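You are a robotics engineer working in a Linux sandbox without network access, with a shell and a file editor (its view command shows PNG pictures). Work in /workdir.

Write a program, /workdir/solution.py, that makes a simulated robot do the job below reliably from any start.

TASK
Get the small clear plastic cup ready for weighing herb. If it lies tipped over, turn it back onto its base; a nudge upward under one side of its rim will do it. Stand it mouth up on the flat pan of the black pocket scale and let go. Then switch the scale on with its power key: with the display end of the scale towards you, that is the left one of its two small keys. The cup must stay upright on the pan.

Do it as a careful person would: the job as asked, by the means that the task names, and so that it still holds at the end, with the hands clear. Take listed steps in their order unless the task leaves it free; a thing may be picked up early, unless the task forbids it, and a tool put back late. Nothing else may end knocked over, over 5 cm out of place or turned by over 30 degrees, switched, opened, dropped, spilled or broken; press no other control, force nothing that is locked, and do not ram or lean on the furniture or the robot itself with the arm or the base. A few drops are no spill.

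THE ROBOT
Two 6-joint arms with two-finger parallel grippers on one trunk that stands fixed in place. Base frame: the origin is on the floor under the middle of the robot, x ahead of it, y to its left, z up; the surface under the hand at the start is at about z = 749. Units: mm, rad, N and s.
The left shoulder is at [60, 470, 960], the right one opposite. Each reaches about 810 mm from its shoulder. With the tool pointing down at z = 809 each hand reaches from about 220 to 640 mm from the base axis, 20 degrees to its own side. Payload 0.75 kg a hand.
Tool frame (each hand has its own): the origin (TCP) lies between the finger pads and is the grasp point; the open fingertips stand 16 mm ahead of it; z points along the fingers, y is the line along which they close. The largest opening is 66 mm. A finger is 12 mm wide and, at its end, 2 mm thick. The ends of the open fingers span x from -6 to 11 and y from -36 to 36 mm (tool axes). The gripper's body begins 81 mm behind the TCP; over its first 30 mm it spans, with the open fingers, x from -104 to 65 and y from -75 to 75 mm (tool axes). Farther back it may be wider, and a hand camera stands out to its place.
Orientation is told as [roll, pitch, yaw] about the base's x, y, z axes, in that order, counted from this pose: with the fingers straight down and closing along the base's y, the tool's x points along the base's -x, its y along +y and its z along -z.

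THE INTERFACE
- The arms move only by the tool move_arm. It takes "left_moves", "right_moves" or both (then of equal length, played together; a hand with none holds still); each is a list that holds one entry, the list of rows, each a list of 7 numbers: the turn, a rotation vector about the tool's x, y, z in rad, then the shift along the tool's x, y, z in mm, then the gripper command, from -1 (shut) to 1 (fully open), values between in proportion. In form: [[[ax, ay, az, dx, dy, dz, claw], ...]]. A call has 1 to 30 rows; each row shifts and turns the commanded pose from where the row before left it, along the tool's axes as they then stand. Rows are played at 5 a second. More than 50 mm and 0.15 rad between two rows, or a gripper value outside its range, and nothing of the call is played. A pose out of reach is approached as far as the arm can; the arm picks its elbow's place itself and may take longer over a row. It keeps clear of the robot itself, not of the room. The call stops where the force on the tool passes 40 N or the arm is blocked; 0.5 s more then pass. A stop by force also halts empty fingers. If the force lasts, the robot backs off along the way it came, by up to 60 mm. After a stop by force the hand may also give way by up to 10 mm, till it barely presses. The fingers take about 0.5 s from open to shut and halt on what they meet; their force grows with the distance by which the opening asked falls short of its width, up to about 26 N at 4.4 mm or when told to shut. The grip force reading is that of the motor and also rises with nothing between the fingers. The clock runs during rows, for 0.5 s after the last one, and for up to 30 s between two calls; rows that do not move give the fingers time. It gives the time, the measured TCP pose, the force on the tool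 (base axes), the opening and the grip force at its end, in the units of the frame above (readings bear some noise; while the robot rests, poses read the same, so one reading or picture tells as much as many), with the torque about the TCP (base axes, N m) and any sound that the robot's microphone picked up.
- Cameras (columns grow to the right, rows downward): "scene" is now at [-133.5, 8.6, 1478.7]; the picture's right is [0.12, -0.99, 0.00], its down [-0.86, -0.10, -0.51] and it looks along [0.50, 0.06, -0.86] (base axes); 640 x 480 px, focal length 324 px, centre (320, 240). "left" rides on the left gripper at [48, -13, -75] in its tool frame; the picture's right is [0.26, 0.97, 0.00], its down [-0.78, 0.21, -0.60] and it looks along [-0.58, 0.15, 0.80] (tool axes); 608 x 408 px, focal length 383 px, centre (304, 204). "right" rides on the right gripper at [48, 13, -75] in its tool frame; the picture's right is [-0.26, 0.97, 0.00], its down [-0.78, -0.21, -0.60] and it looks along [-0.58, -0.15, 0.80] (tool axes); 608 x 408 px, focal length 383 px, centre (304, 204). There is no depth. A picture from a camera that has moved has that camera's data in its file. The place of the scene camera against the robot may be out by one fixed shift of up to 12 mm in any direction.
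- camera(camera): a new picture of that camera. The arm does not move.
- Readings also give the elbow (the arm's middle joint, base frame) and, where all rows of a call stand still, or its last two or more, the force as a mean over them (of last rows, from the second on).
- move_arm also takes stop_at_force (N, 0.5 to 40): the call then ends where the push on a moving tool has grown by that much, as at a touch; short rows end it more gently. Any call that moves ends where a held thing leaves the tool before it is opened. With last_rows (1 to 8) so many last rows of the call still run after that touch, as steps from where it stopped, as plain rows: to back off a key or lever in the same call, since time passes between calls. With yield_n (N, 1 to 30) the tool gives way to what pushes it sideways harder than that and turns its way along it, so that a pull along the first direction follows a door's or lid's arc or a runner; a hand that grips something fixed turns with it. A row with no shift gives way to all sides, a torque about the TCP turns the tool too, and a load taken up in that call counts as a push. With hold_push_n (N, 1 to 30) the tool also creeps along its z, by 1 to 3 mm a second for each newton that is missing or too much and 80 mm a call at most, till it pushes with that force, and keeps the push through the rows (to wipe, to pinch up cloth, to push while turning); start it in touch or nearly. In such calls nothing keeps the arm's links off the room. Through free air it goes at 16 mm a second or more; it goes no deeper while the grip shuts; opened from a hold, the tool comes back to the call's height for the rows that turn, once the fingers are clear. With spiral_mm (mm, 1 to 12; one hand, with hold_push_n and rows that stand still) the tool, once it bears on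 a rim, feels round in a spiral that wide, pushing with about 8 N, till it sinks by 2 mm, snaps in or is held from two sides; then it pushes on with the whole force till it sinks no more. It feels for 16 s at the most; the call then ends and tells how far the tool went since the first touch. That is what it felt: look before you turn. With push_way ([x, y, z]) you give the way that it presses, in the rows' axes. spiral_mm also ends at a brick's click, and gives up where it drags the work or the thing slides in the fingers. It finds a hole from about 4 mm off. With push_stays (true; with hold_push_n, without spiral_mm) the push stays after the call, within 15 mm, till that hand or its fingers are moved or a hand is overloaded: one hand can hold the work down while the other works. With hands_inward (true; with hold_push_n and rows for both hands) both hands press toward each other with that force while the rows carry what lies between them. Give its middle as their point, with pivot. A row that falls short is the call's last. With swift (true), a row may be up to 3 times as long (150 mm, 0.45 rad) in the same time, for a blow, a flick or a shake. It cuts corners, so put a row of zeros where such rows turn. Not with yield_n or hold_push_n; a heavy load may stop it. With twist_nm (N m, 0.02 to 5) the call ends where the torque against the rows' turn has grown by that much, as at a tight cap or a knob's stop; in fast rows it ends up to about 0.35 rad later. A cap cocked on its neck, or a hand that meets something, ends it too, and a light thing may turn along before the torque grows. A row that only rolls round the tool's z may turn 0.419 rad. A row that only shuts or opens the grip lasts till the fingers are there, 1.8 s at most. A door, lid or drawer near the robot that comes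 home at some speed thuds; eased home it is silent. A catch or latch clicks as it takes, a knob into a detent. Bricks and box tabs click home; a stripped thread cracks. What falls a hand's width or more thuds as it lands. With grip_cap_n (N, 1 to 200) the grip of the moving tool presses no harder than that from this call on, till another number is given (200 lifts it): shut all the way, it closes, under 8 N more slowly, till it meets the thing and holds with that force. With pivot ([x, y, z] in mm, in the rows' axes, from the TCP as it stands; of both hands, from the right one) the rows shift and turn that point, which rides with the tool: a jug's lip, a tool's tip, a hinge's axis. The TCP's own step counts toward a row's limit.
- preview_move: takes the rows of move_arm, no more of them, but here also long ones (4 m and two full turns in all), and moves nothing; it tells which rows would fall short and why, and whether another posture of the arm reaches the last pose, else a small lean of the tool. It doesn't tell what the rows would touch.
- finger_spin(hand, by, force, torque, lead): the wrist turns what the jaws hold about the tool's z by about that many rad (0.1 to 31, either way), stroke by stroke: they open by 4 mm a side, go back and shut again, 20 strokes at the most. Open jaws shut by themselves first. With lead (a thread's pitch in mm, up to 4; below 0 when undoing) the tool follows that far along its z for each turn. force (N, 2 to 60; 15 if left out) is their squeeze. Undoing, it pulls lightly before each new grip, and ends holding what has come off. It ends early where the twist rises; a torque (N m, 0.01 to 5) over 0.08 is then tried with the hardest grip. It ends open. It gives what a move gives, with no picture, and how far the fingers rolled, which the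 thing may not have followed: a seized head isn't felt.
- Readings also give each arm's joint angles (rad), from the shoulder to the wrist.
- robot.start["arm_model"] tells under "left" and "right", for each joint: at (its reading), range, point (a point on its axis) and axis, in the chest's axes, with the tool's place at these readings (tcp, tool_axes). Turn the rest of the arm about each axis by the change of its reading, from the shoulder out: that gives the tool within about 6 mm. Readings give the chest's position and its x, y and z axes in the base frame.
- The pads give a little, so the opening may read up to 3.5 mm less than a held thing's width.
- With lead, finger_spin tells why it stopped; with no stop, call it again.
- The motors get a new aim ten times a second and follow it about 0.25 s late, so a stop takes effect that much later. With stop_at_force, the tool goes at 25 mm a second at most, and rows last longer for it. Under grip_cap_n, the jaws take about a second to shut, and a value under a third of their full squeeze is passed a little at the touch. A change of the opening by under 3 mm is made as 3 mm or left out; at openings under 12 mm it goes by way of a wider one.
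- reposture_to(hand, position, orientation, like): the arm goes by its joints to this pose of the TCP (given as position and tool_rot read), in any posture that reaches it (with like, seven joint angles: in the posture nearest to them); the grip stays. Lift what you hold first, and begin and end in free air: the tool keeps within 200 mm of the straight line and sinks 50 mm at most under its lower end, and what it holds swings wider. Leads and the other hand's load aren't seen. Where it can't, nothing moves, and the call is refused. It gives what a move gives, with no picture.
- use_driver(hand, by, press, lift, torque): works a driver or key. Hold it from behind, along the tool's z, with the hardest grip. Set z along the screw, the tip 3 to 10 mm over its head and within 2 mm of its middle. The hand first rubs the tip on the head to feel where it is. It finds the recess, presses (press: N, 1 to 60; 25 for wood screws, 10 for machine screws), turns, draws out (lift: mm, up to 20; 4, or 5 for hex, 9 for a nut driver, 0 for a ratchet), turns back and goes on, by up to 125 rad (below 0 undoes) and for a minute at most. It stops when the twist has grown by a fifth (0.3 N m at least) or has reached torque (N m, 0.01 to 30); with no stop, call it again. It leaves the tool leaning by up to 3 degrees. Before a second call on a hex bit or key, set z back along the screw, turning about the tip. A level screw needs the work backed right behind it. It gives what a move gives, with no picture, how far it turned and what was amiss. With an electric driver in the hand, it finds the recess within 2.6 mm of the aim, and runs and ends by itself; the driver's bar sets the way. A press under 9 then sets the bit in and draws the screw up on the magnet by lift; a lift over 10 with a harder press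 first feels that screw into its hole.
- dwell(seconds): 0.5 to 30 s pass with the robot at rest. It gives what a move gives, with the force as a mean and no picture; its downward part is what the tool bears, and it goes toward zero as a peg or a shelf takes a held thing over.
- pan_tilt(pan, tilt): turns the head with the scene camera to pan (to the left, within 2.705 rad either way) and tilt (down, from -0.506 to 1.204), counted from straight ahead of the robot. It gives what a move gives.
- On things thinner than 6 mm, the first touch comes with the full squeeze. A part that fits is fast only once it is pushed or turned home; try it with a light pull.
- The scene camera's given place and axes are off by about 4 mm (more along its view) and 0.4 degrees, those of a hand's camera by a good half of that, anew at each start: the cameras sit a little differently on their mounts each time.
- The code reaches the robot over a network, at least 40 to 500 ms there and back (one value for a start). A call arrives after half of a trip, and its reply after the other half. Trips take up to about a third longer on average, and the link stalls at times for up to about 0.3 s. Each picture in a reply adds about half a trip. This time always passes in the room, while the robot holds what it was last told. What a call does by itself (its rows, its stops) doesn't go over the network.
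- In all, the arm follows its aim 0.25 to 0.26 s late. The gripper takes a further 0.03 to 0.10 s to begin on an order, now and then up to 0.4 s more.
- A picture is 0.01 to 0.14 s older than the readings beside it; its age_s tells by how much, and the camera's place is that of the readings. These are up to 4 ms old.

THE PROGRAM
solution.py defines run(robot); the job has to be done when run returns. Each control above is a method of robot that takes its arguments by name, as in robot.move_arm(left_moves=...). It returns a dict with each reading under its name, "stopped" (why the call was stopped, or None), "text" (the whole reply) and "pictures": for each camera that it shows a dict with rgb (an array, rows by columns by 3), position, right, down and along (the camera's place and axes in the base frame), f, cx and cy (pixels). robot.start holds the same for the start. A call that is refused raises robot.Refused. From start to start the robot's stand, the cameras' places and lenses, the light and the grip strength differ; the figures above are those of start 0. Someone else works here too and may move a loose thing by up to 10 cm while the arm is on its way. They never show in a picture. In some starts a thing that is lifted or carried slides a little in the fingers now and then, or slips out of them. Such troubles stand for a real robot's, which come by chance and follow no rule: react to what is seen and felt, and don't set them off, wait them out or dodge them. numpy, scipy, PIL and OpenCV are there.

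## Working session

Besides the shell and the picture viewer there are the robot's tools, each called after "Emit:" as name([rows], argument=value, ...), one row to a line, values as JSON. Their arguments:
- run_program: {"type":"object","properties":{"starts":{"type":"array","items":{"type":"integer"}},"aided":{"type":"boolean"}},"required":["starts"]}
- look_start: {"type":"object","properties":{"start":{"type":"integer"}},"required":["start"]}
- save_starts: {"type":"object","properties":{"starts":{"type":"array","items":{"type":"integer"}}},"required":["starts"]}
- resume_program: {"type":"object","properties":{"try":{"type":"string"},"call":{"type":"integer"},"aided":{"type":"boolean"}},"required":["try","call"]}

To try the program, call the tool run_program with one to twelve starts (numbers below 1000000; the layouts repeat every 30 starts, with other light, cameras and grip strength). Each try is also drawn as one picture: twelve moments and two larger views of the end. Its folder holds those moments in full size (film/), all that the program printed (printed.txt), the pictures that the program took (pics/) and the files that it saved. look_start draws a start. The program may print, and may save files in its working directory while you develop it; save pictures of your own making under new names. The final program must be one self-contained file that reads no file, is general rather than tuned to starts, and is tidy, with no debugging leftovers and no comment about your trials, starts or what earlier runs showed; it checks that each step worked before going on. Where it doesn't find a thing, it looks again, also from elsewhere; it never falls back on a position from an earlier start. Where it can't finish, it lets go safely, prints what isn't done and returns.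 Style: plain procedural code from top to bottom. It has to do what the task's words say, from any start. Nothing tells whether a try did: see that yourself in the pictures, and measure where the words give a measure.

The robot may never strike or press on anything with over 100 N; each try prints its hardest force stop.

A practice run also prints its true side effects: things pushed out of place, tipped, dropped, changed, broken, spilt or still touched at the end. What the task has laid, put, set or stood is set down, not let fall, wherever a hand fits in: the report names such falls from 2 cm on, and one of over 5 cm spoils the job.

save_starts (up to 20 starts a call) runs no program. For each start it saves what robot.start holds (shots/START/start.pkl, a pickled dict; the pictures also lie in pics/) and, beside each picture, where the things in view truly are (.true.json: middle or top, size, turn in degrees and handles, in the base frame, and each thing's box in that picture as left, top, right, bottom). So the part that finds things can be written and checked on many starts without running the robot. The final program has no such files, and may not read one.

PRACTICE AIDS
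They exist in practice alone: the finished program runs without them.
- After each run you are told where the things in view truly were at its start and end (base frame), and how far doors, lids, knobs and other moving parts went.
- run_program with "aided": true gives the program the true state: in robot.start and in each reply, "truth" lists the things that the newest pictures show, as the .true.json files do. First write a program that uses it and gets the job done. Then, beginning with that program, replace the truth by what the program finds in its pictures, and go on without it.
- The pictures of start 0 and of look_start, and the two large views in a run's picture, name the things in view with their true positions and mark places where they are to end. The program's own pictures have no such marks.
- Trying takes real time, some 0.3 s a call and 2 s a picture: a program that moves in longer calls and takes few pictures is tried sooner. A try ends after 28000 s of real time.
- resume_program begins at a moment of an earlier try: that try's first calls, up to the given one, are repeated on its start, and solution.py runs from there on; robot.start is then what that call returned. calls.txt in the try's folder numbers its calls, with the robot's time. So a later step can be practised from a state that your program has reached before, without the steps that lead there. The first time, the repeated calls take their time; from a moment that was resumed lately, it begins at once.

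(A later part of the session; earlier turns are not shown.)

```bash
cd /workdir && cat dev/build.sh && cat dev/p1_arm.py dev/p0_const.py
```

```text
#!/bin/bash
cd /workdir/dev; cat p1_arm.py p0_const.py p2_see.py p3_things.py p4_job.py $@ > ../solution.py; python3 -m py_compile ../solution.py
"""Stand the weighing cup on the pocket scale and switch the scale on.

The arms' readings are some degrees and millimetres off, so every contact is
aimed from a hand-camera picture taken close to it, and checked with another.
Units are mm, rad and s; places are in the robot's base frame.
"""
import cv2
import numpy as np
from scipy.optimize import least_squares
from scipy.spatial.transform import Rotation

UP = np.array([0.0, 0.0, 1.0])
TOOL_DOWN = np.diag([-1.0, 1.0, -1.0])
TABLE_Z = 749.0
JOINTS = [0, 1, 3, 4, 5, 6]
FULL_OPENING = 66.0

# How far each joint trails its command when it moves down / up; refined as the arm moves.
JOINT_LAG = 1e-3 * np.array([[-3, -31, -3, -1, -10, -4], [3, 9, 13, 4, -4, 3]])


class Unfinished(Exception):
    """The job cannot be carried on; the message says what is left."""


# ---------------------------------------------------------------- geometry

def turn(vector):
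    return Rotation.from_rotvec(vector).as_matrix()


def turn_of(matrix):
    return Rotation.from_matrix(matrix).as_rotvec()


def length(vector):
    return float(np.linalg.norm(vector))


def level(heading):
    """Horizontal unit vector."""
    return np.array([np.cos(heading), np.sin(heading), 0.0])


def heading_of(vector):
    return float(np.arctan2(vector[1], vector[0]))


def attitude(heading, tilt):
    """Tool axes with the fingers tilted from the vertical towards a heading, camera on top."""
    z = np.sin(tilt) * level(heading) - np.cos(tilt) * UP
    x = np.cos(tilt) * level(heading) + np.sin(tilt) * UP
    return np.column_stack([x, np.cross(z, x), z])


# ---------------------------------------------------------------- arm

def make_arm(robot, name):
    start = robot.start
    model = start["arm_model"][name]
    chest, axes = np.array(start["chest position"]), np.array(start["chest axes"])
    joint_axes = np.array(model["axis"])[JOINTS] @ axes
    arm = {
        "name": name,
        "side": 1.0 if name == "left" else -1.0,
        "at": np.array(model["at"])[JOINTS],
        "range": np.array(model["range"])[JOINTS],
        "points": np.array(model["point"])[JOINTS] @ axes + chest,
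        "axes": joint_axes / np.linalg.norm(joint_axes, axis=1, keepdims=True),
        "tcp": np.array(model["tcp"]) @ axes + chest,
        "tool": turn(turn_of((np.array(model["tool_axes"]) @ axes).T)),
        "lag": JOINT_LAG.copy(),
        "way": np.full(6, -1),
        "claw": 1.0,
        "offset": np.zeros(6),
        "table": None,
        "parked": False,
        "mount": np.zeros(3),
    }
    take_reading(arm, start)
    arm["aim"] = p, R = arm["read"]
    view = make_view(start["pictures"][name])
    arm["camera"] = (R.T @ (view["eye"] - p), turn(turn_of(R.T @ view["axes"])))
    return arm


def forward(arm, q):
    """TCP place, tool axes and Jacobian at the joint angles q."""
    R, shift, axes, points = np.eye(3), np.zeros(3), [], []
    for axis, point, angle in zip(arm["axes"], arm["points"], q - arm["at"]):
        axes.append(R @ axis)
        points.append(R @ point + shift)
        step = cv2.Rodrigues(axis * angle)[0]
        shift = shift + R @ (point - step @ point)
        R = R @ step
    p = R @ arm["tcp"] + shift
    return p, R @ arm["tool"], np.hstack([np.cross(axes, p - np.array(points)), axes]).T


def inverse(arm, p, R, seed):
    """Joint angles near the seed that give a tool pose, or None."""
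    q = np.array(seed, float)
    weight = np.repeat([1.0, 200.0], 3)
    for _ in range(40):
        here, axes, jacobian = forward(arm, q)
        error = weight * np.r_[p - here, turn_of(R @ axes.T)]
        if length(error) < 0.02:
            return q
        jacobian = weight[:, None] * jacobian
        step = np.linalg.solve(jacobian.T @ jacobian + 9.0 * np.eye(6), jacobian.T @ error)
        q += step * min(1.0, 0.35 / np.abs(step).max())
    return None


def posture(arm, p, R):
    """Joint readings for a true tool pose, elbow up and clear of all limits, or None."""
    wrist = p - length(arm["tcp"] - arm["points"][4]) * R[:, 2]
    seed = np.array([-arm["side"] * heading_of(wrist - arm["points"][1]), 0.8, 1.1, 0.0, 0.0, 0.0])
    _, straight, jacobian = forward(arm, seed)
    senses = np.sign(np.sum(jacobian[3:, 3:] * straight[:, [2, 1, 2]], axis=0))
    first, bend, last = Rotation.from_matrix(straight.T @ R).as_euler("ZYZ")
    seed[3:] = senses * ([first, bend, last] if senses[1] > 0 else [first + np.pi, -bend, last + np.pi])
    q = inverse(arm, p, R, seed)
    if q is None:
        return None
    q = (q - arm["offset"] + np.pi) % (2 * np.pi) - np.pi
    inside = np.all(q > arm["range"][:, 0] + 0.06) and np.all(q < arm["range"][:, 1] - 0.06)
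    return q if inside and q[2] > 0.45 and q[4] > 0.2 and abs(q[3]) < 1.7 else None


def take_reading(arm, reply):
    name = arm["name"]
    arm["read"] = (np.array(reply[name + "_position"], float),
                   Rotation.from_euler("xyz", reply[name + "_tool_rot"]).as_matrix() @ TOOL_DOWN)
    arm["width"] = reply[name + "_gripper_width"]
    coarse = np.array(reply[name + "_joint angles"])[JOINTS]
    fine = inverse(arm, *arm["read"], coarse)
    arm["q"] = coarse if fine is None else fine


def tool_pose(arm):
    """Where the tool truly is."""
    return forward(arm, arm["q"] + arm["offset"])[:2]


def lag_of(arm):
    known = arm["lag"][np.maximum(arm["way"], 0), np.arange(6)]
    return np.where(arm["way"] < 0, arm["lag"].mean(axis=0), known)


def play(robot, arm, aims, rest=1, **options):
    """Send the arm through these commanded joint angles; False if it was stopped."""
    rows = []
    p, R = arm["aim"]
    for q in aims:
        goal, goal_R, _ = forward(arm, q)
        spin = turn_of(R.T @ goal_R)
        parts = int(max(length(goal - p) / 48.0, length(spin) / 0.14)) + 1
        shift = (goal - p) / parts
        for _ in range(parts):
            rows.append([*(spin / parts), *(R.T @ shift), arm["claw"]])
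            p, R = p + shift, R @ turn(spin / parts)
    rows += [[0.0] * 6 + [arm["claw"]]] * rest
    arm["aim"] = (p, R)
    for first in range(0, len(rows), 30):
        batch = [[float(value) for value in row] for row in rows[first:first + 30]]
        reply = robot.move_arm(**{arm["name"] + "_moves": [batch]}, **options)
        take_reading(arm, reply)
        arm["said"] = reply["text"]
        if reply["stopped"] or "short by" in reply["text"]:
            arm["aim"] = arm["read"]
            return False
    return True


def glide(robot, arm, postures, pace, learn=True):
    """Move through postures at pace mm a row, leading each joint by its friction lag."""
    aims, q = [], arm["q"]
    for goal in postures:
        (p0, R0, _), (p1, R1, jacobian) = forward(arm, q), forward(arm, goal)
        change = goal - q
        driven = np.abs(change) * np.maximum(np.linalg.norm(jacobian[:3], axis=0), 100.0) > 0.4
        arm["way"] = np.where(driven, (change > 0).astype(int), arm["way"])
        count = int(max(length(p1 - p0) / pace, length(turn_of(R0.T @ R1)) / 0.12)) + 1
        aims += [q + change * k / count + lag_of(arm) for k in range(1, count + 1)]
        q = goal
    if not play(robot, arm, aims):
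        return False
    if learn:
        seen = np.clip(aims[-1] - arm["q"], JOINT_LAG[0] - 0.03, JOINT_LAG[1] + 0.03)
        for joint in np.flatnonzero(driven):
            arm["lag"][arm["way"][joint], joint] += 0.7 * (seen[joint] - lag_of(arm)[joint])
    return True


def go(robot, arm, p, R, pace=30.0, within=4.0):
    """Bring the tool to a pose, correcting until its reading is within that many mm."""
    goal = posture(arm, p, R)
    if goal is None:
        return False
    for _ in range(5):
        if not glide(robot, arm, [goal], pace):
            return False
        if length(tool_pose(arm)[0] - p) < within:
            break
    return length(tool_pose(arm)[0] - p) < within + 4.0


def set_jaws(robot, arm, opening, **options):
    """Work the fingers, with the joints eased to the middle of their friction so that the hand stays put."""
    claw = 2.0 * opening / FULL_OPENING - 1.0
    if claw != arm["claw"]:
        arm["claw"], arm["way"] = claw, np.full(6, -1)
        play(robot, arm, [arm["q"] + lag_of(arm)], rest=4, **options)
FINGER_EDGES = np.array([[(8.6, 1.8, 16), (18.2, 21.6, -30)], [(-1.3, 0, 16), (-17.1, 4.4, -30)], [(8.6, 0, 16), (-1.3, 0, 16)]])
FINGER_WEDGE = np.array([(8.6, 0, 16), (8.6, 1.8, 16), (-1.3, 0, 16), (-1.3, 1.8, 16), (19.5, 4.5, -36), (19.5, 24.2, -36), (-26, 6.5, -56), (-26, 28, -56)])
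FINGER_ROOT = np.array([(19.5, 4.5, -36), (19.5, 27, -36), (26.5, 5, -45), (26.5, 28, -45), (26.5, 6, -62), (26.5, 28, -62), (-10, 6, -62), (-10, 28, -62)])
CUP_BASE_R, CUP_RIM_R, CUP_HEIGHT = 14.8, 21.0, 35.0
CUP_SLANT = np.arctan2(CUP_RIM_R - CUP_BASE_R, CUP_HEIGHT)
KEY_Z, PAN_Z = 13.0, 14.0
KEY_OFFSET, PAN_OFFSET = 18.0, 36.5
OFFSET_SPREAD = np.radians([1.2, 1.2, 1.2, 3.0, 3.0, 3.0])
JOINT_PLAY = np.radians([0.07, 0.07, 0.07, 0.15, 0.15, 0.15])
TILT = np.radians(35.0)
SAFE_Z = TABLE_Z + 120.0
WORK_MIDDLE = np.array([400.0, 0.0, TABLE_Z])
TIP_CORNER = np.array([8.6, 0.0, 16.0])
PARKING = np.array([300.0, 310.0, 1020.0])
KEY_LEAN = np.radians(-18.0)
RIM_IN_HAND = np.array([3.0, 0.0, 0.0])
CARRY_HEIGHT = 25.0
UPRIGHT = 0.8
CALIBRATION_POSES = ((-20, 10, 170, 85, 35), (20, -45, 130, 100, 25), (-60, -40, 120, 75, 30), (10, 40, 125, 78, 37),
                     (-90, -20, 150, 95, 30), (-40, -90, 140, 110, 35))
SEARCH_STEPS = ((0, 0), (70, 0), (-70, 0), (0, -120), (0, 120), (100, -100), (100, 100), (-100, -100), (-100, 100),
                (0, -240), (0, 240), (160, 0))
CUP_AREA, DISPLAY_AREA = 1600.0, 380.0
STEPS = ("righting the cup", "standing it on the pan", "switching the scale on")
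```

```bash
cd /workdir && cat dev/p2_see.py dev/p3_things.py
```

```text
# ---------------------------------------------------------------- pictures

def look(robot, arm):
    """A hand-camera picture with the tool's reading."""
    return hand_view(arm, robot.camera(camera=arm["name"])["pictures"][arm["name"]])


def hand_view(arm, picture):
    view = make_view(picture)
    R = turn(turn_of(view["axes"] @ arm["camera"][1].T))
    q = inverse(arm, view["eye"] - R @ arm["camera"][0], R, arm["q"])
    view["q"], view["width"] = arm["q"] if q is None else q, arm["width"]
    view = placed(arm, view, arm["offset"])
    view["free"] = finger_mask(view)
    view["smooth"] = blurred(view["grey"], 0.8)
    view["dark"] = 1.6 * worktop_level(view) + 12.0
    return view


def make_view(picture):
    rgb = np.asarray(picture["rgb"])[..., :3].astype(np.float32)
    return {
        "rgb": rgb,
        "grey": rgb.mean(axis=2),
        "eye": np.array(picture["position"], float),
        "axes": np.column_stack([picture["right"], picture["down"], picture["along"]]),
        "f": picture["f"],
        "centre": np.array([picture["cx"], picture["cy"]]) - 0.5,
        "free": np.ones(rgb.shape[:2], np.float32),
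    }


def placed(arm, view, offset):
    """The view with the camera where it truly is, given the joints' zero offsets."""
    p, R, _ = forward(arm, view["q"] + offset)
    return dict(view, p=p, R=R, eye=p + R @ (arm["camera"][0] + arm["mount"]), axes=R @ arm["camera"][1])


def project(view, points):
    local = (points - view["eye"]) @ view["axes"]
    return view["f"] * local[..., :2] / np.maximum(local[..., 2:], 1.0) + view["centre"]


def on_level(view, pixels, z):
    """Where the rays through these pixels meet the height z."""
    flat = (np.asarray(pixels, float) - view["centre"]) / view["f"]
    rays = np.concatenate([flat, np.ones_like(flat[..., :1])], axis=-1) @ view["axes"].T
    return view["eye"] + rays * (z - view["eye"][2]) / np.minimum(rays[..., 2:], -0.05)


def sample(image, pixels):
    grid = np.asarray(pixels, np.float32)
    table = grid.reshape(-1, grid.shape[-2], 2)
    return cv2.remap(image, table, None, cv2.INTER_LINEAR).reshape(grid.shape[:-1] + image.shape[2:])


def blurred(image, sigma):
    return cv2.GaussianBlur(image, (0, 0), sigma)


def finger_points(shape, width, side):
    return (shape + [0.0, width / 2, 0.0]) * [1.0, side, 1.0]


def finger_mask(view):
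    """1 where the picture shows the room, 0 on the fingers and at its border."""
    free = np.zeros(view["grey"].shape, np.uint8)
    free[1:-1, 1:-1] = 1
    for side in (-1, 1):
        for part in (FINGER_WEDGE, FINGER_ROOT):
            pixels = project(view, view["p"] + finger_points(part, view["width"], side) @ view["R"].T)
            cv2.fillConvexPoly(free, cv2.convexHull(pixels.round().astype(np.int32)), 0)
    return cv2.erode(free, np.ones((7, 7), np.uint8)).astype(np.float32)


# ---------------------------------------------------------------- calibration

def fit_mount(arm, views):
    """Find the camera's shift on its mount from the edges of the open fingers."""
    first = placed(dict(arm, mount=np.zeros(3)), views[0], arm["offset"])
    points, normals = [], []
    for side in (-1, 1):
        for edge, count in zip(FINGER_EDGES, (40, 40, 8)):
            ends = first["p"] + finger_points(edge, first["width"], side) @ first["R"].T
            run = np.diff(project(first, ends), axis=0)[0]
            points += list(ends[0] + np.outer(np.linspace(0.03, 0.97, count), ends[1] - ends[0]))
            normals += [np.array([run[1], -run[0]]) / length(run)] * count
    points, normals = np.array(points), np.array(normals)
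    logs = [blurred(np.log(view["grey"] + 15.0), 1.2) for view in views]
    slopes = [np.dstack(np.gradient(log)[::-1]) for log in logs]
    best = np.zeros(3)
    for step, reach in ((0.7, 11), (0.15, 5)):
        grid = np.stack(np.meshgrid(*[np.arange(-reach, reach + 1)] * 3), axis=-1)
        shifts = best + step * grid.reshape(-1, 3)
        pixels = project(first, points - (shifts @ first["R"].T)[:, None])
        score = sum(np.tanh(np.abs((sample(slope, pixels) * normals).sum(axis=2)) / 0.04).mean(axis=1)
                    for slope in slopes)
        best = shifts[score.argmax()]
    arm["mount"] = best


def worktop_texture(view, ground):
    """The worktop's marbling at the ground points, and where nothing covers it."""
    grey = blurred(view["grey"], 1.2)
    pixels = project(view, ground)
    usual = np.median(grey[view["free"] > 0])
    bare = sample(view["free"] * (grey < 1.6 * usual), pixels) > 0.99
    bare = cv2.erode(bare.astype(np.uint8), np.ones((9, 9), np.uint8)).astype(np.float32)
    log = np.log(sample(grey, pixels) + 10.0)
    return (log - blurred(log * bare, 7) / (blurred(bare, 7) + 1e-6)) * bare, bare


def worktop_matches(one, two):
    """Pixels of two views that show the same spots of the worktop."""
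    middle = np.mean([on_level(view, view["centre"], TABLE_Z) for view in (one, two)], axis=0)
    steps = np.arange(-200.0, 200.0, 0.8)
    ground = middle + np.stack(np.meshgrid(steps, steps, [0.0]), axis=-1)[:, :, 0]
    (first, bare_one), (second, bare_two) = worktop_texture(one, ground), worktop_texture(two, ground)
    half, search, pairs = 16, 22, []
    edge = half + search
    for row in range(edge, len(steps) - edge, 16):
        for col in range(edge, len(steps) - edge, 16):
            patch = np.s_[row - half:row + half + 1, col - half:col + half + 1]
            if bare_one[patch].min() < 1 or bare_two[patch].min() < 1:
                continue
            around = second[row - edge:row + edge + 1, col - edge:col + edge + 1]
            fit = cv2.matchTemplate(around, first[patch], cv2.TM_CCOEFF_NORMED)
            _, top, _, (x, y) = cv2.minMaxLoc(fit)
            if top < 0.7 or min(x, y) == 0 or max(x, y) == 2 * search:
                continue
            peak = [at + 0.5 * (a - b) / (a + b - 2 * top - 1e-9) - search for at, a, b in
                    ((x, fit[y, x - 1], fit[y, x + 1]), (y, fit[y - 1, x], fit[y + 1, x]))]
            spot = ground[row, col]
            pairs.append([project(one, spot), project(two, spot + 0.8 * np.array([*peak, 0.0]))])
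    return np.array(pairs).reshape(-1, 2, 2)


def fit_offsets(arm, views):
    """Find the joints' zero offsets and the worktop's height from how the worktop moves between views."""
    doubt = np.r_[OFFSET_SPREAD, 15.0, np.tile(JOINT_PLAY, len(views))]
    x = np.r_[arm["offset"], np.zeros(len(doubt) - 6)] / doubt
    for _ in range(2):
        views = [placed(arm, view, x[:6] * doubt[:6]) for view in views]
        links = [(a, b, worktop_matches(views[a], views[b])) for b in range(len(views)) for a in range(b)]

        def misfit(x):
            values = x * doubt
            moved = [placed(arm, view, values[:6] + play) for view, play in zip(views, values[7:].reshape(-1, 6))]
            gaps = np.vstack([project(moved[b], on_level(moved[a], pairs[:, 0], TABLE_Z + values[6])) - pairs[:, 1]
                              for a, b, pairs in links])
            return np.r_[(gaps / (1.0 + (gaps ** 2).sum(axis=1, keepdims=True) / slack ** 2) ** 0.45).ravel(), x]

        for slack in (10.0, 1.0):
            fit = least_squares(misfit, x, max_nfev=25)
            x = fit.x
        agreeing = np.sum(np.abs(fit.fun[:-len(x)]) < 0.6) // 2
        if agreeing < 100 or np.abs(x).max() > 4.0:
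            return False
    arm["offset"], arm["table"] = x[:6] * doubt[:6], TABLE_Z + x[6] * doubt[6]
    return agreeing, len(fit.fun[:-len(x)]) // 2


# ---------------------------------------------------------------- the cup

def worktop_level(view):
    return float(np.percentile(view["grey"][view["free"] > 0], 30))


def cup_rings(cup):
    """Points round the cup's base and round its rim."""
    axis = cup["axis"]
    across = np.cross(axis, [1.0, 0.0, 0.0] if abs(axis[0]) < 0.7 else [0.0, 1.0, 0.0])
    across /= length(across)
    angles = np.linspace(0.0, 2 * np.pi, 40, endpoint=False)
    ring = np.outer(np.cos(angles), across) + np.outer(np.sin(angles), np.cross(axis, across))
    half = axis * CUP_HEIGHT / 2
    return np.vstack([cup["centre"] - half + CUP_BASE_R * ring, cup["centre"] + half + CUP_RIM_R * ring])


def cup_outline(view, cup):
    """Evenly spread points of the cup's silhouette, with their outward normals in the picture."""
    rings = cup_rings(cup)
    pixels = project(view, rings)
    order = cv2.convexHull(pixels.astype(np.float32), returnPoints=False)[:, 0]
    order = np.r_[order, order[0]]
    run = np.r_[0.0, np.cumsum(np.linalg.norm(np.diff(pixels[order], axis=0), axis=1))]
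    marks = np.linspace(0.0, run[-1], 72, endpoint=False)
    points = np.column_stack([np.interp(marks, run, rings[order, k]) for k in range(3)])
    shown = project(view, points)
    along = np.roll(shown, -1, axis=0) - np.roll(shown, 1, axis=0)
    normals = along[:, ::-1] * [1.0, -1.0] / (np.linalg.norm(along, axis=1, keepdims=True) + 1e-9)
    return points, normals * np.sign(np.sum(normals * (shown - shown.mean(axis=0))))


def bright_edges(view, pixels, normals, reach):
    """How far along each normal the picture falls from bright to dark, and whether it does."""
    steps = np.linspace(-reach, reach, 41)
    lines = pixels[:, None] + steps[:, None] * normals[:, None]
    profile, free = sample(view["smooth"], lines), sample(view["free"], lines) > 0.99
    fall = np.maximum(profile[:, :-1] - profile[:, 1:], 0.0) * (free[:, :-1] & free[:, 1:])
    darker = np.minimum.accumulate(np.where(free, profile, 255.0)[:, ::-1], axis=1)[:, ::-1]
    fall *= darker[:, 1:] < view["dark"]
    peak = fall.argmax(axis=1)[:, None]
    near = np.abs(np.arange(40) - peak) * (reach / 20.0) <= max(2.0, reach / 20.0)
    weight = np.maximum(fall - 0.3 * fall.max(axis=1, keepdims=True), 0.0) * near
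    offset = (weight * (steps[:-1] + reach / 40.0)).sum(axis=1) / (weight.sum(axis=1) + 1e-9)
    return offset, (fall * near).sum(axis=1) > 0.25 * view["dark"]


def fit_cup(view, cup, sway, reaches):
    """Move a guessed cup until its silhouette lies on the picture's edges, and rate the match."""
    guess = cup
    spin = np.zeros(3)
    for reach in reaches:
        points, normals = cup_outline(view, cup)
        pixels = project(view, points)
        size = view["f"] / length(cup["centre"] - view["eye"])
        offset, found = bright_edges(view, pixels, normals, max(reach * size, 2.5))
        if found.sum() < 12:
            return dict(cup, match=0.0, shown=0.0)
        arms = points - cup["centre"]
        moves = [np.eye(3)[k] + 0 * arms for k in range(3)] + [np.cross(np.eye(3)[k], arms) / 20.0 for k in range(3)]
        slopes = np.column_stack([((project(view, points + 0.1 * move) - pixels) * normals).sum(axis=1) * 10
                                  for move in moves]) / size
        stiffness = np.array([1e-3, 1e-3, 0.02, *(0.05 / np.array(sway))])
        pull = np.r_[guess["centre"] - cup["centre"], -20.0 * spin]
        step = np.zeros(6)
        for _ in range(4):
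            miss = offset / size - slopes @ step
            weight = found / (1.0 + (miss / (0.25 * reach)) ** 2)
            step = np.linalg.solve(slopes.T @ (weight[:, None] * slopes) + np.diag(stiffness ** 2),
                                   slopes.T @ (weight * offset / size) + stiffness ** 2 * pull)
        spin += step[3:] / 20.0
        cup = dict(cup, centre=cup["centre"] + step[:3], axis=turn(step[3:] / 20.0) @ cup["axis"])
    shown = sample(view["free"], pixels) > 0.99
    snug = found & (np.abs(offset - size * slopes @ step) < max(0.5 * size, 0.8))
    inner = project(view, cup["centre"] + np.multiply.outer([0.3, 0.6, 0.85], points - cup["centre"]))
    filled = sample(view["smooth"], inner)[sample(view["free"], inner) > 0.99] > 0.9 * view["dark"]
    match = (snug & shown).sum() / max(shown.sum(), 24) * (filled.mean() if filled.size else 0.0)
    return dict(cup, match=float(match), shown=float(shown.mean()))


def resting_cups(spot, table):
    """The ways in which a cup can rest at a spot."""
    centre = np.array([spot[0], spot[1], table + CUP_HEIGHT / 2])
    lying = [np.cos(CUP_SLANT) * level(heading) + np.sin(CUP_SLANT) * UP for heading in np.arange(8) * np.pi / 4]
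    return [{"centre": centre, "axis": axis} for axis in [UP, *lying]]


def pale_spots(view, table):
    """Middles of the pale patches that are about as wide as the cup."""
    pale = (view["smooth"] > view["dark"]) & (np.ptp(view["rgb"], axis=2) < 0.3 * view["grey"]) & (view["free"] > 0)
    depth = blurred(cv2.distanceTransform(pale.astype(np.uint8), cv2.DIST_L2, 5), 1.0)
    spots = []
    for row, col in zip(*np.nonzero((depth >= cv2.dilate(depth, np.ones((9, 9), np.uint8))) & (depth > 2.0))):
        spot = on_level(view, [col, row], table + CUP_HEIGHT / 2)
        radius = depth[row, col] * ((spot - view["eye"]) @ view["axes"][:, 2]) / view["f"]
        if 9.0 < radius < 32.0 and all(length(spot - other) > 14.0 for other in spots):
            spots.append(spot)
    return spots


def find_cup(view, table, near):
    """The cup's pose, trying the pale patches nearest to a place, or None."""
    fits = []
    for spot in sorted(pale_spots(view, table), key=lambda spot: length(spot - near))[:6]:
        for guess in resting_cups(spot, table):
            sway = (0.02, 0.02, 3.0 if guess["axis"][2] < UPRIGHT else 0.02)
            cup = fit_cup(view, guess, sway, (12, 9, 6, 4, 3, 2, 1.5))
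            lift = cup["centre"][2] - guess["centre"][2]
            cup["rating"] = cup["match"] - (max(abs(lift - PAN_Z / 2) - PAN_Z / 2, 0.0) / 30.0) ** 2
            fits.append(cup)
    best = max(fits, key=lambda cup: cup["rating"], default=None)
    return best if best and best["rating"] > 0.65 and best["shown"] > 0.5 else None


# ---------------------------------------------------------------- the scale

def scale_points(scale, along, across, rise=0.0):
    """Points given from the display's middle: towards the pan, and towards the power key."""
    along, across = np.broadcast_arrays(along, across)
    ahead = level(scale["heading"])
    return scale["display"] + rise * UP + along[..., None] * ahead + across[..., None] * np.cross(UP, ahead)


def displays(view, table):
    """Bright oblongs of the display's size on a dark ground, as rough scale poses."""
    found = []
    for share in (0.25, 0.6):
        bright = view["smooth"] > view["dark"] + share * (np.percentile(view["smooth"], 99.95) - view["dark"])
        for contour in cv2.findContours(bright.astype(np.uint8), cv2.RETR_LIST, cv2.CHAIN_APPROX_NONE)[0]:
            if len(contour) < 20:
                continue
            ground = on_level(view, contour[:, 0], table + KEY_Z)[:, :2].astype(np.float32)
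            middle, (a, b), angle = cv2.minAreaRect(ground)
            heading = np.radians(angle + (90.0 if a > b else 0.0))
            if 21 < max(a, b) < 36 and 9 < min(a, b) < 19.5 and cv2.contourArea(ground) > 0.8 * a * b:
                found.append({"display": np.array([*middle, table + KEY_Z]), "heading": heading})
    return found


def key_label(view, scale, across):
    """Pixel, strength and elongation of the white print on a key, sought round its place."""
    along_grid, across_grid = np.meshgrid(np.arange(-6, 6.1, 0.25), np.arange(-8, 8.1, 0.25), indexing="ij")
    pixels = project(view, scale_points(scale, along_grid, across + across_grid))
    patch = blurred(sample(view["grey"], pixels), 1.0)
    ink = cv2.morphologyEx(patch, cv2.MORPH_TOPHAT, np.ones((25, 1), np.uint8))
    inside = (np.abs(along_grid) < 2.6) & (np.abs(across_grid) < 4.0)
    body = blurred(ink, 4.0)
    row, col = np.unravel_index(np.argmax(body * inside), ink.shape)
    spot = np.array([along_grid[row, col], across_grid[row, col]])
    for _ in range(4):
        window = (np.abs(along_grid - spot[0]) < 2.2) & (np.abs(across_grid - spot[1]) < 2.7)
        weight = np.maximum(ink - 0.3 * ink[window].max(), 0.0) * window + 1e-9
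        spot = np.array([np.average(along_grid, weights=weight), np.average(across_grid, weights=weight)])
    spread = np.average((across_grid - spot[1]) ** 2 - (along_grid - spot[0]) ** 2, weights=weight)
    clear = sample(view["free"], pixels)[window].min() > 0.99
    strength = body[row, col] / np.median(patch[window]) if clear else 0.0
    return project(view, scale_points(scale, spot[0], across + spot[1])), strength, spread


def digits_shown(view, scale):
    """Whether dark digits stand on the display."""
    along, across = np.meshgrid(np.arange(-4.0, 4.1, 0.2), np.arange(-10.5, 10.6, 0.2), indexing="ij")
    patch = blurred(sample(view["grey"], project(view, scale_points(scale, along, across))), 1.0)
    ink = cv2.morphologyEx(patch, cv2.MORPH_BLACKHAT, np.ones((15, 15), np.uint8))
    return bool(np.mean(ink > 0.08 * np.median(patch)) > 0.12)


def find_scale(view, table, near):
    """The scale's pose from its display and the two key labels ('ON' is the wide one), or None."""
    for scale in sorted(displays(view, table), key=lambda scale: length(scale["display"] - near)):
        for _ in range(2):
            labels = [key_label(view, scale, side * KEY_OFFSET) for side in (1, -1)]
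            (power, _, wide), (tare, _, narrow) = sorted(labels, key=lambda label: -label[2])
            ends = on_level(view, [power, tare], scale["display"][2])
            ends = view["eye"] + (ends - view["eye"]) * 2 * KEY_OFFSET / max(length(ends[0] - ends[1]), 1.0)
            scale = {"display": ends.mean(axis=0), "heading": heading_of(ends[0] - ends[1]) - np.pi / 2}
        if min(label[1] for label in labels) > 0.06 and wide - narrow > 0.3 and abs(scale["display"][2] - table - KEY_Z) < 20:
            return dict(scale, on=digits_shown(view, scale))
    return None


def rough_places(picture, area):
    """Pale patches of about this area on the worktop in a scene picture, likeliest first."""
    view = make_view(picture)
    x, y = np.meshgrid(np.arange(200.0, 660.0, 2.0), np.arange(-400.0, 400.0, 2.0))
    ground = np.dstack([x, y, np.full_like(x, TABLE_Z + PAN_Z)])
    rgb = sample(view["rgb"], project(view, ground))
    grey = rgb.mean(axis=2)
    pale = (grey > 1.8 * np.percentile(grey, 30) + 35.0) & (np.ptp(rgb, axis=2) < 0.4 * grey)
    count, labels = cv2.connectedComponents(pale.astype(np.uint8))
    rated = []
    for patch in (labels == label for label in range(1, count)):
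        around = cv2.dilate(patch.astype(np.uint8), np.ones((11, 11), np.uint8)) > 0
        crowding = np.mean(grey[around & ~patch] > 0.6 * np.median(grey[patch]))
        place = ground[patch].mean(axis=0)
        misfit = abs(np.log(4.0 * patch.sum() / area)) + 2.0 * crowding + length(place - WORK_MIDDLE) / 400.0
        rated.append((misfit, place))
    return [place for misfit, place in sorted(rated, key=lambda item: item[0])[:2] if misfit < 1.6]
```

```bash
cd /workdir && cat dev/p4_job.py; cat dev/dbg.py; cat dev/sum.sh
```

```text
def pan_of(scale):
    return scale_points(scale, PAN_OFFSET, 0.0, PAN_Z - KEY_Z)


def foot_of(cup):
    """The point that lies a cup's height below the middle of the rim."""
    return cup["centre"] + (cup["axis"] / 2 - UP) * CUP_HEIGHT


def stands_on_pan(cup, scale):
    miss = foot_of(cup) - pan_of(scale)
    return cup["axis"][2] > 0.98 and length(miss[:2]) < 5.0 and abs(miss[2]) < 7.0


# ---------------------------------------------------------------- getting about

def raised(p):
    return np.array([p[0], p[1], max(p[2], SAFE_Z)])


def reaches(arm, places, R):
    """Whether the tool can come down to these places and pass through them without a wrist flip."""
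    postures = []
    for p in [*places, raised(places[0])]:
        postures.append(posture(arm, p, R))
        if postures[-1] is None or np.abs(postures[-1] - postures[0]).max() > 1.6:
            return False
    return True


def move_to_height(robot, arm, z, pace=15.0):
    """Move the tool straight up or down."""
    here, R = tool_pose(arm)
    q = inverse(arm, np.array([here[0], here[1], z]), R, arm["q"] + arm["offset"])
    return q is not None and glide(robot, arm, [q - arm["offset"]], pace, learn=z > here[2])


def travel(robot, arm, p, R, within=6.0):
    """Go to a pose, by way of the safe height unless it is close by."""
    here, axes = tool_pose(arm)
    if length((p - here)[:2]) > 30.0 or length(turn_of(axes.T @ R)) > 0.2:
        if here[2] < SAFE_Z - 15.0:
            move_to_height(robot, arm, SAFE_Z, 25.0)
        if p[2] < SAFE_Z and not go(robot, arm, raised(p), R, 40.0, 25.0):
            return False
    return go(robot, arm, p, R, within=within)


def park(robot, arm):
    if not arm["parked"]:
        arm["parked"] = travel(robot, arm, PARKING * [1.0, arm["side"], 1.0], TOOL_DOWN, 30.0)


def calibrate(robot, arm):
    """Learn the camera's mount and the joints' offsets from views of the worktop."""
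    views = []
    set_jaws(robot, arm, FULL_OPENING)
    for x, y, height, heading, tilt in CALIBRATION_POSES:
        R = attitude(-arm["side"] * np.radians(heading), np.radians(tilt))
        travel(robot, arm, WORK_MIDDLE + [x, -arm["side"] * y, height], R, 30.0)
        views.append(look(robot, arm))
        if len(views) >= 4:
            fit_mount(arm, views)
            if fit_offsets(arm, views):
                return
    raise Unfinished(f"the {arm['name']} arm could not be calibrated")


def take_over(robot, arms, arm):
    """Make this the working arm, first in the list, with the other one out of the way."""
    arms.sort(key=lambda other: other is not arm)
    park(robot, arms[1])
    arm["parked"] = False
    if arm["table"] is None:
        calibrate(robot, arm)


def choose(robot, arms, attitudes, route):
    """The working arm and attitude for route(R), or None; early attitudes and the present arm come first."""
    options = [(rank + 10 * idle, arm, R) for idle, arm in enumerate(arms) for rank, R in enumerate(attitudes(arm))]
    for _, arm, R in sorted(options, key=lambda option: option[0]):
        if reaches(arm, route(R), R):
            take_over(robot, arms, arm)
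            return arm, R
    return None, None


def overhand(arm):
    """Attitudes with the hand reaching across the worktop and its camera looking straight down."""
    return [attitude(-arm["side"] * np.radians(heading), TILT) for heading in (85, 78, 92, 71, 100, 64, 110, 125, 30, 10)]


def places_to_look(robot, near, area):
    """Spots and heights: where a thing should be, what the scene camera suggests, then all round."""
    if near is not None:
        yield near, 120.0
    for place in rough_places(robot.camera(camera="scene")["pictures"]["scene"], area):
        yield place, 130.0
    for x, y in SEARCH_STEPS:
        yield (WORK_MIDDLE if near is None else near) + [x, y, 0.0], 190.0


def seek(robot, arms, find, near, area):
    """A thing and the view that shows it, from a hand camera above it."""
    for spot, height in places_to_look(robot, near, area):
        def route(R):
            return [np.array([spot[0], spot[1], TABLE_Z + height]) - 40.0 * level(heading_of(R[:, 2]))]

        arm, R = choose(robot, arms, overhand, route)
        if arm:
            set_jaws(robot, arm, FULL_OPENING)
            travel(robot, arm, route(R)[0], R, 15.0)
            view = look(robot, arm)
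            thing = find(view, arm["table"], spot)
            if thing:
                return thing, view
    raise Unfinished("the cup or the scale is nowhere to be seen")


# ---------------------------------------------------------------- righting the cup

def nudge_route(cup, R):
    """Tool places: above the cup, before its mouth, up under its rim, and on over its base's edge."""
    mouth = level(heading_of(cup["axis"]))
    top = cup["centre"] + cup["axis"] * CUP_HEIGHT / 2 + CUP_RIM_R * np.cross(cup["axis"], np.cross(UP, mouth))
    steps = ((12, 38), (12, -21), (-2, -21), (-13, -11), (-26, -4), (-42, 0))
    return [top + out * mouth + up * UP - R @ TIP_CORNER for out, up in steps]


def right_cup(robot, arms, cup):
    """Tip the lying cup onto its base with a fingertip; returns where to look for it next."""
    push = heading_of(-cup["axis"])
    attitudes = [attitude(push + np.radians(skew), TILT) for skew in sorted(range(-63, 64, 7), key=abs)]
    arm, R = choose(robot, arms, lambda arm: attitudes, lambda R: nudge_route(cup, R))
    if not arm:
        raise Unfinished("neither hand reaches into the cup's mouth")
    set_jaws(robot, arm, 0.0)
    if not travel(robot, arm, nudge_route(cup, R)[0], R):
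        return cup["centre"]
    seen = find_cup(look(robot, arm), arm["table"], cup["centre"])
    if not seen or length(seen["centre"] - cup["centre"]) > 12.0 or seen["axis"] @ cup["axis"] < 0.97:
        return (seen or cup)["centre"]
    route = nudge_route(seen, R)
    if reaches(arm, route, R) and go(robot, arm, route[1], R, 15.0, 2.0):
        glide(robot, arm, [posture(arm, p, R) for p in route[2:]], 6.0, learn=False)
    move_to_height(robot, arm, SAFE_Z)
    return seen["centre"] + 2 * CUP_BASE_R * level(push)


# ---------------------------------------------------------------- moving the cup

def holding_place(foot, R):
    """Where the tool is when it holds, by the rim, a cup that stands on this spot."""
    return foot + CUP_HEIGHT * UP - R @ RIM_IN_HAND


def holds_cup(arm):
    return arm["claw"] < -0.99 and 2 * CUP_BASE_R < arm["width"] < 2 * CUP_RIM_R + 4.0


def held_foot(view):
    """The way from the TCP to the middle of the held cup's base."""
    guess = {"centre": view["p"] + view["R"] @ RIM_IN_HAND - UP * CUP_HEIGHT / 2, "axis": UP}
    cup = fit_cup(view, guess, (0.02, 0.02, 0.02), (12, 9, 6, 4, 3, 2, 1.5))
    return foot_of(cup if cup["match"] > 0.4 else guess) - view["p"]


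def pick_up(robot, arm, cup, R):
    """Grip the standing cup across its rim; returns the spot it stands on, or None."""
    set_jaws(robot, arm, 2 * CUP_RIM_R + 16.0)
    if not travel(robot, arm, holding_place(foot_of(cup), R) + 35.0 * UP, R, 4.0):
        return None
    seen = find_cup(look(robot, arm), arm["table"], cup["centre"])
    if not seen or length(seen["centre"] - cup["centre"]) > 15.0 or seen["axis"][2] < UPRIGHT:
        return None
    grip = holding_place(foot_of(seen), R)
    if not (go(robot, arm, grip + 16.0 * UP, R, 15.0, 2.5) and go(robot, arm, grip, R, 10.0, 2.0)):
        return None
    set_jaws(robot, arm, 0.0, grip_cap_n=5.0)
    return foot_of(seen) if holds_cup(arm) else None


def carrying_z(arm, R):
    return holding_place(UP * (arm["table"] + CARRY_HEIGHT), R)[2]


def carry(robot, arm, p, R):
    """Take the held cup, just high enough to clear the scale, to above a tool place."""
    z = carrying_z(arm, R)
    if tool_pose(arm)[0][2] < z - 6.0 and not move_to_height(robot, arm, z, 10.0):
        return False
    return holds_cup(arm) and go(robot, arm, np.array([p[0], p[1], z]), R, 20.0, 7.0) and holds_cup(arm)


def scale_viewpoint(arm, scale, R):
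    """The tool place from which the camera sees the display past the held cup and the fingers."""
    eye = UP * carrying_z(arm, R) + R @ arm["camera"][0]
    ray = R @ arm["camera"][1] @ [0.45 * arm["side"], -0.3, 1.0]
    return UP * carrying_z(arm, R) + scale["display"] - eye - ray * (scale["display"][2] - eye[2]) / ray[2]


def let_go(robot, arm, z):
    """Lower a held cup until the tool is at this height, open the fingers and withdraw upwards."""
    if holds_cup(arm):
        move_to_height(robot, arm, z - 2.5, 4.0)
    set_jaws(robot, arm, min(arm["width"] + 20.0, FULL_OPENING))
    if tool_pose(arm)[0][2] < SAFE_Z - 15.0:
        move_to_height(robot, arm, SAFE_Z)


def move_cup(robot, arms, cup, scale):
    """Put the standing cup on the pan, or back if the scale has gone; returns where to look for it next."""
    def route(R):
        return [holding_place(foot, R) + lift * UP for foot in (foot_of(cup), pan_of(scale)) for lift in (-4.0, 35.0)]

    arm, R = choose(robot, arms, overhand, route)
    if not arm:
        raise Unfinished("neither hand reaches both the cup and the pan")
    spot = pick_up(robot, arm, cup, R)
    if spot is None:
        let_go(robot, arm, holding_place(foot_of(cup), R)[2])
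        return cup["centre"]
    viewpoint = scale_viewpoint(arm, scale, R)
    if not reaches(arm, [viewpoint], R):
        spot = pan_of(scale)
    elif carry(robot, arm, viewpoint, R):
        seen = find_scale(look(robot, arm), arm["table"], scale["display"])
        if seen and reaches(arm, [holding_place(pan_of(seen), R)], R):
            spot = pan_of(seen)
    p = holding_place(spot, R)
    if holds_cup(arm) and carry(robot, arm, p, R):
        p = spot - held_foot(look(robot, arm))
        go(robot, arm, p + 8.0 * UP, R, 10.0, 1.5)
    let_go(robot, arm, p[2])
    return tool_pose(arm)[0]


# ---------------------------------------------------------------- switching on

def key_place(scale, R, height):
    """Where the tool is with its fingertip at a height over the power key."""
    return scale_points(scale, -1.5, KEY_OFFSET, height) - R @ TIP_CORNER


def press_power_key(robot, arms, scale, depth):
    """Press the key once with the shut fingers, leaning away from the cup; depth sets the force."""
    attitudes = [attitude(scale["heading"] + np.radians(skew), KEY_LEAN) for skew in (180, 165, 150, 195, 135)]
    arm, R = choose(robot, arms, lambda arm: attitudes, lambda R: [key_place(scale, R, z) for z in (28.0, -depth)])
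    if not arm:
        raise Unfinished("neither hand reaches the power key")
    set_jaws(robot, arm, 0.0)
    if not travel(robot, arm, key_place(scale, R, 28.0), R, 3.0):
        return
    seen = find_scale(look(robot, arm), arm["table"], scale["display"])
    if not seen or seen["on"] or length(seen["display"] - scale["display"]) > 10.0:
        return
    if reaches(arm, [key_place(seen, R, -depth)], R) and go(robot, arm, key_place(seen, R, 8.0), R, 10.0, 1.5):
        glide(robot, arm, [posture(arm, key_place(seen, R, -depth), R)], 4.0, learn=False)
        go(robot, arm, key_place(seen, R, 28.0), R, 15.0, 10.0)


# ---------------------------------------------------------------- the job

def run(robot):
    """Look at how things stand and take the step that is due, until none is."""
    arms = [make_arm(robot, name) for name in ("right", "left")]
    cup_place = scale_place = None
    depth, due = 7.0, 0
    try:
        for _ in range(16):
            cup, view = seek(robot, arms, find_cup, cup_place, CUP_AREA)
            cup_place = cup["centre"]
            if cup["axis"][2] < UPRIGHT:
                due, cup_place = 0, right_cup(robot, arms, cup)
                continue
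            due = 1
            scale = find_scale(view, arms[0]["table"], cup_place)
            scale = scale or seek(robot, arms, find_scale, scale_place, DISPLAY_AREA)[0]
            scale_place = scale["display"]
            if not stands_on_pan(cup, scale):
                cup_place = move_cup(robot, arms, cup, scale)
            elif not scale["on"]:
                due = 2
                press_power_key(robot, arms, scale, depth)
                depth = min(depth + 3.0, 14.0)
            else:
                print("The cup stands on the pan and the scale is on.")
                break
        else:
            raise Unfinished("the same steps failed again and again")
    except (Unfinished, robot.Refused) as trouble:
        print(f"Not done: {', '.join(STEPS[due:])} ({trouble}).")
        let_go(robot, arms[0], TABLE_Z + CUP_HEIGHT)
    park(robot, arms[0])


import pickle
np.set_printoptions(suppress=True, precision=1, linewidth=200)
LOGF = open('log.txt', 'w')
TRUTH = {}
VIEWS = []
CALLS = [0]
def say(*a):
    print(f'[{CALLS[0]}]', ' '.join(map(str, a)).replace('np.float64', '').replace('array', ''), file=LOGF, flush=True)
def _t(name):
    t = TRUTH.get(name)
    return t and (t.get('centre'), t.get('tilt'), t.get('yaw'))
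def _spy(robot):
    cam, mv = robot.camera, robot.move_arm
    def camera(**kw):
        r = cam(**kw); CALLS[0] += 1
        for t in r.get('truth', []):
            old = TRUTH.get(t['name'])
            if t['name'] in ('pocket scale', 'kitchen timer') and old and length(np.subtract(old['centre'], t['centre'])) > 3:
                say('MOVED', t['name'], old['centre'], t['centre'], t['yaw'])
            TRUTH[t['name']] = t
        return r
    def move_arm(**kw):
        r = mv(**kw); CALLS[0] += 1
        if r['stopped'] or 'short by' in r['text']: say('STOP', r['stopped'], r['text'][:300].replace('\n', ' | '))
        return r
    robot.camera, robot.move_arm = camera, move_arm
def _wrap(name, tell):
    f = globals()[name]
    def g(*a, **k):
        r = f(*a, **k); tell(r, *a); return r
    globals()[name] = g
def _look(v, robot, arm):
    VIEWS.append((CALLS[0], {k: x for k, x in arm.items()}, {k: (x.astype(np.uint8) if k == 'rgb' else x) for k, x in v.items() if k not in ('grey', 'smooth', 'free')}, dict(TRUTH)))
_wrap('look', _look)
_wrap('find_cup', lambda c, *a: say('  cup', c and (c['centre'], round(np.degrees(heading_of(c['axis']))), round(float(c['axis'][2]), 2), round(float(c['rating']), 2), round(c['shown'], 2)), 'true', _t('weighing cup')))
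_wrap('find_scale', lambda s, *a: say('  scale', s and (s['display'], round(float(np.degrees(s['heading'])), 1), s['on']), 'true', _t('pocket scale')))
_wrap('held_foot', lambda f, v: say('  held', None if f is None else v['R'].T @ (f + CUP_HEIGHT * UP), v['width'], _t('weighing cup')))
_wrap('calibrate', lambda r, robot, arm: say('calibrated', arm['name'], np.degrees(arm['offset']), round(arm['table'], 1), arm['mount']))
_wrap('choose', lambda r, *a: say('choose', a[-1].__qualname__.split('.')[0], r[0] and (r[0]['name'], round(np.degrees(heading_of(r[1][:, 0]))))))
_wrap('go', lambda r, robot, arm, p, *a: r or say('  GO FAILED', p, tool_pose(arm)[0] - p))
_wrap('pick_up', lambda r, robot, arm, *a: say('picked', r, arm['width']))
_wrap('stands_on_pan', lambda r, c, s: say('on pan', r, c['centre'] - UP * 17.5 - pan_of(s)))
_run = run
def run(robot):
    _spy(robot)
    try:
        _run(robot)
    finally:
        pickle.dump(VIEWS, open('views.pkl', 'wb'))
#!/bin/bash
for d in /workdir/runs/$1_*; do echo "$(basename $d): calls $(tail -1 $d/calls.txt | cut -d' ' -f1) | $(grep -h 'held' $d/log.txt | sed 's/.*held \(\[[^]]*\]\).*/\1/' | tr '\n' ' ')| $(grep 'on pan True' $d/log.txt | tail -1 | sed 's/.*True//') | $(head -c 150 $d/printed.txt | tr '\n' ' ')"; grep -hE "STOP|MOVED|FAILED|None|left" $d/log.txt | grep -v "true None" | cut -c1-260; done
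```

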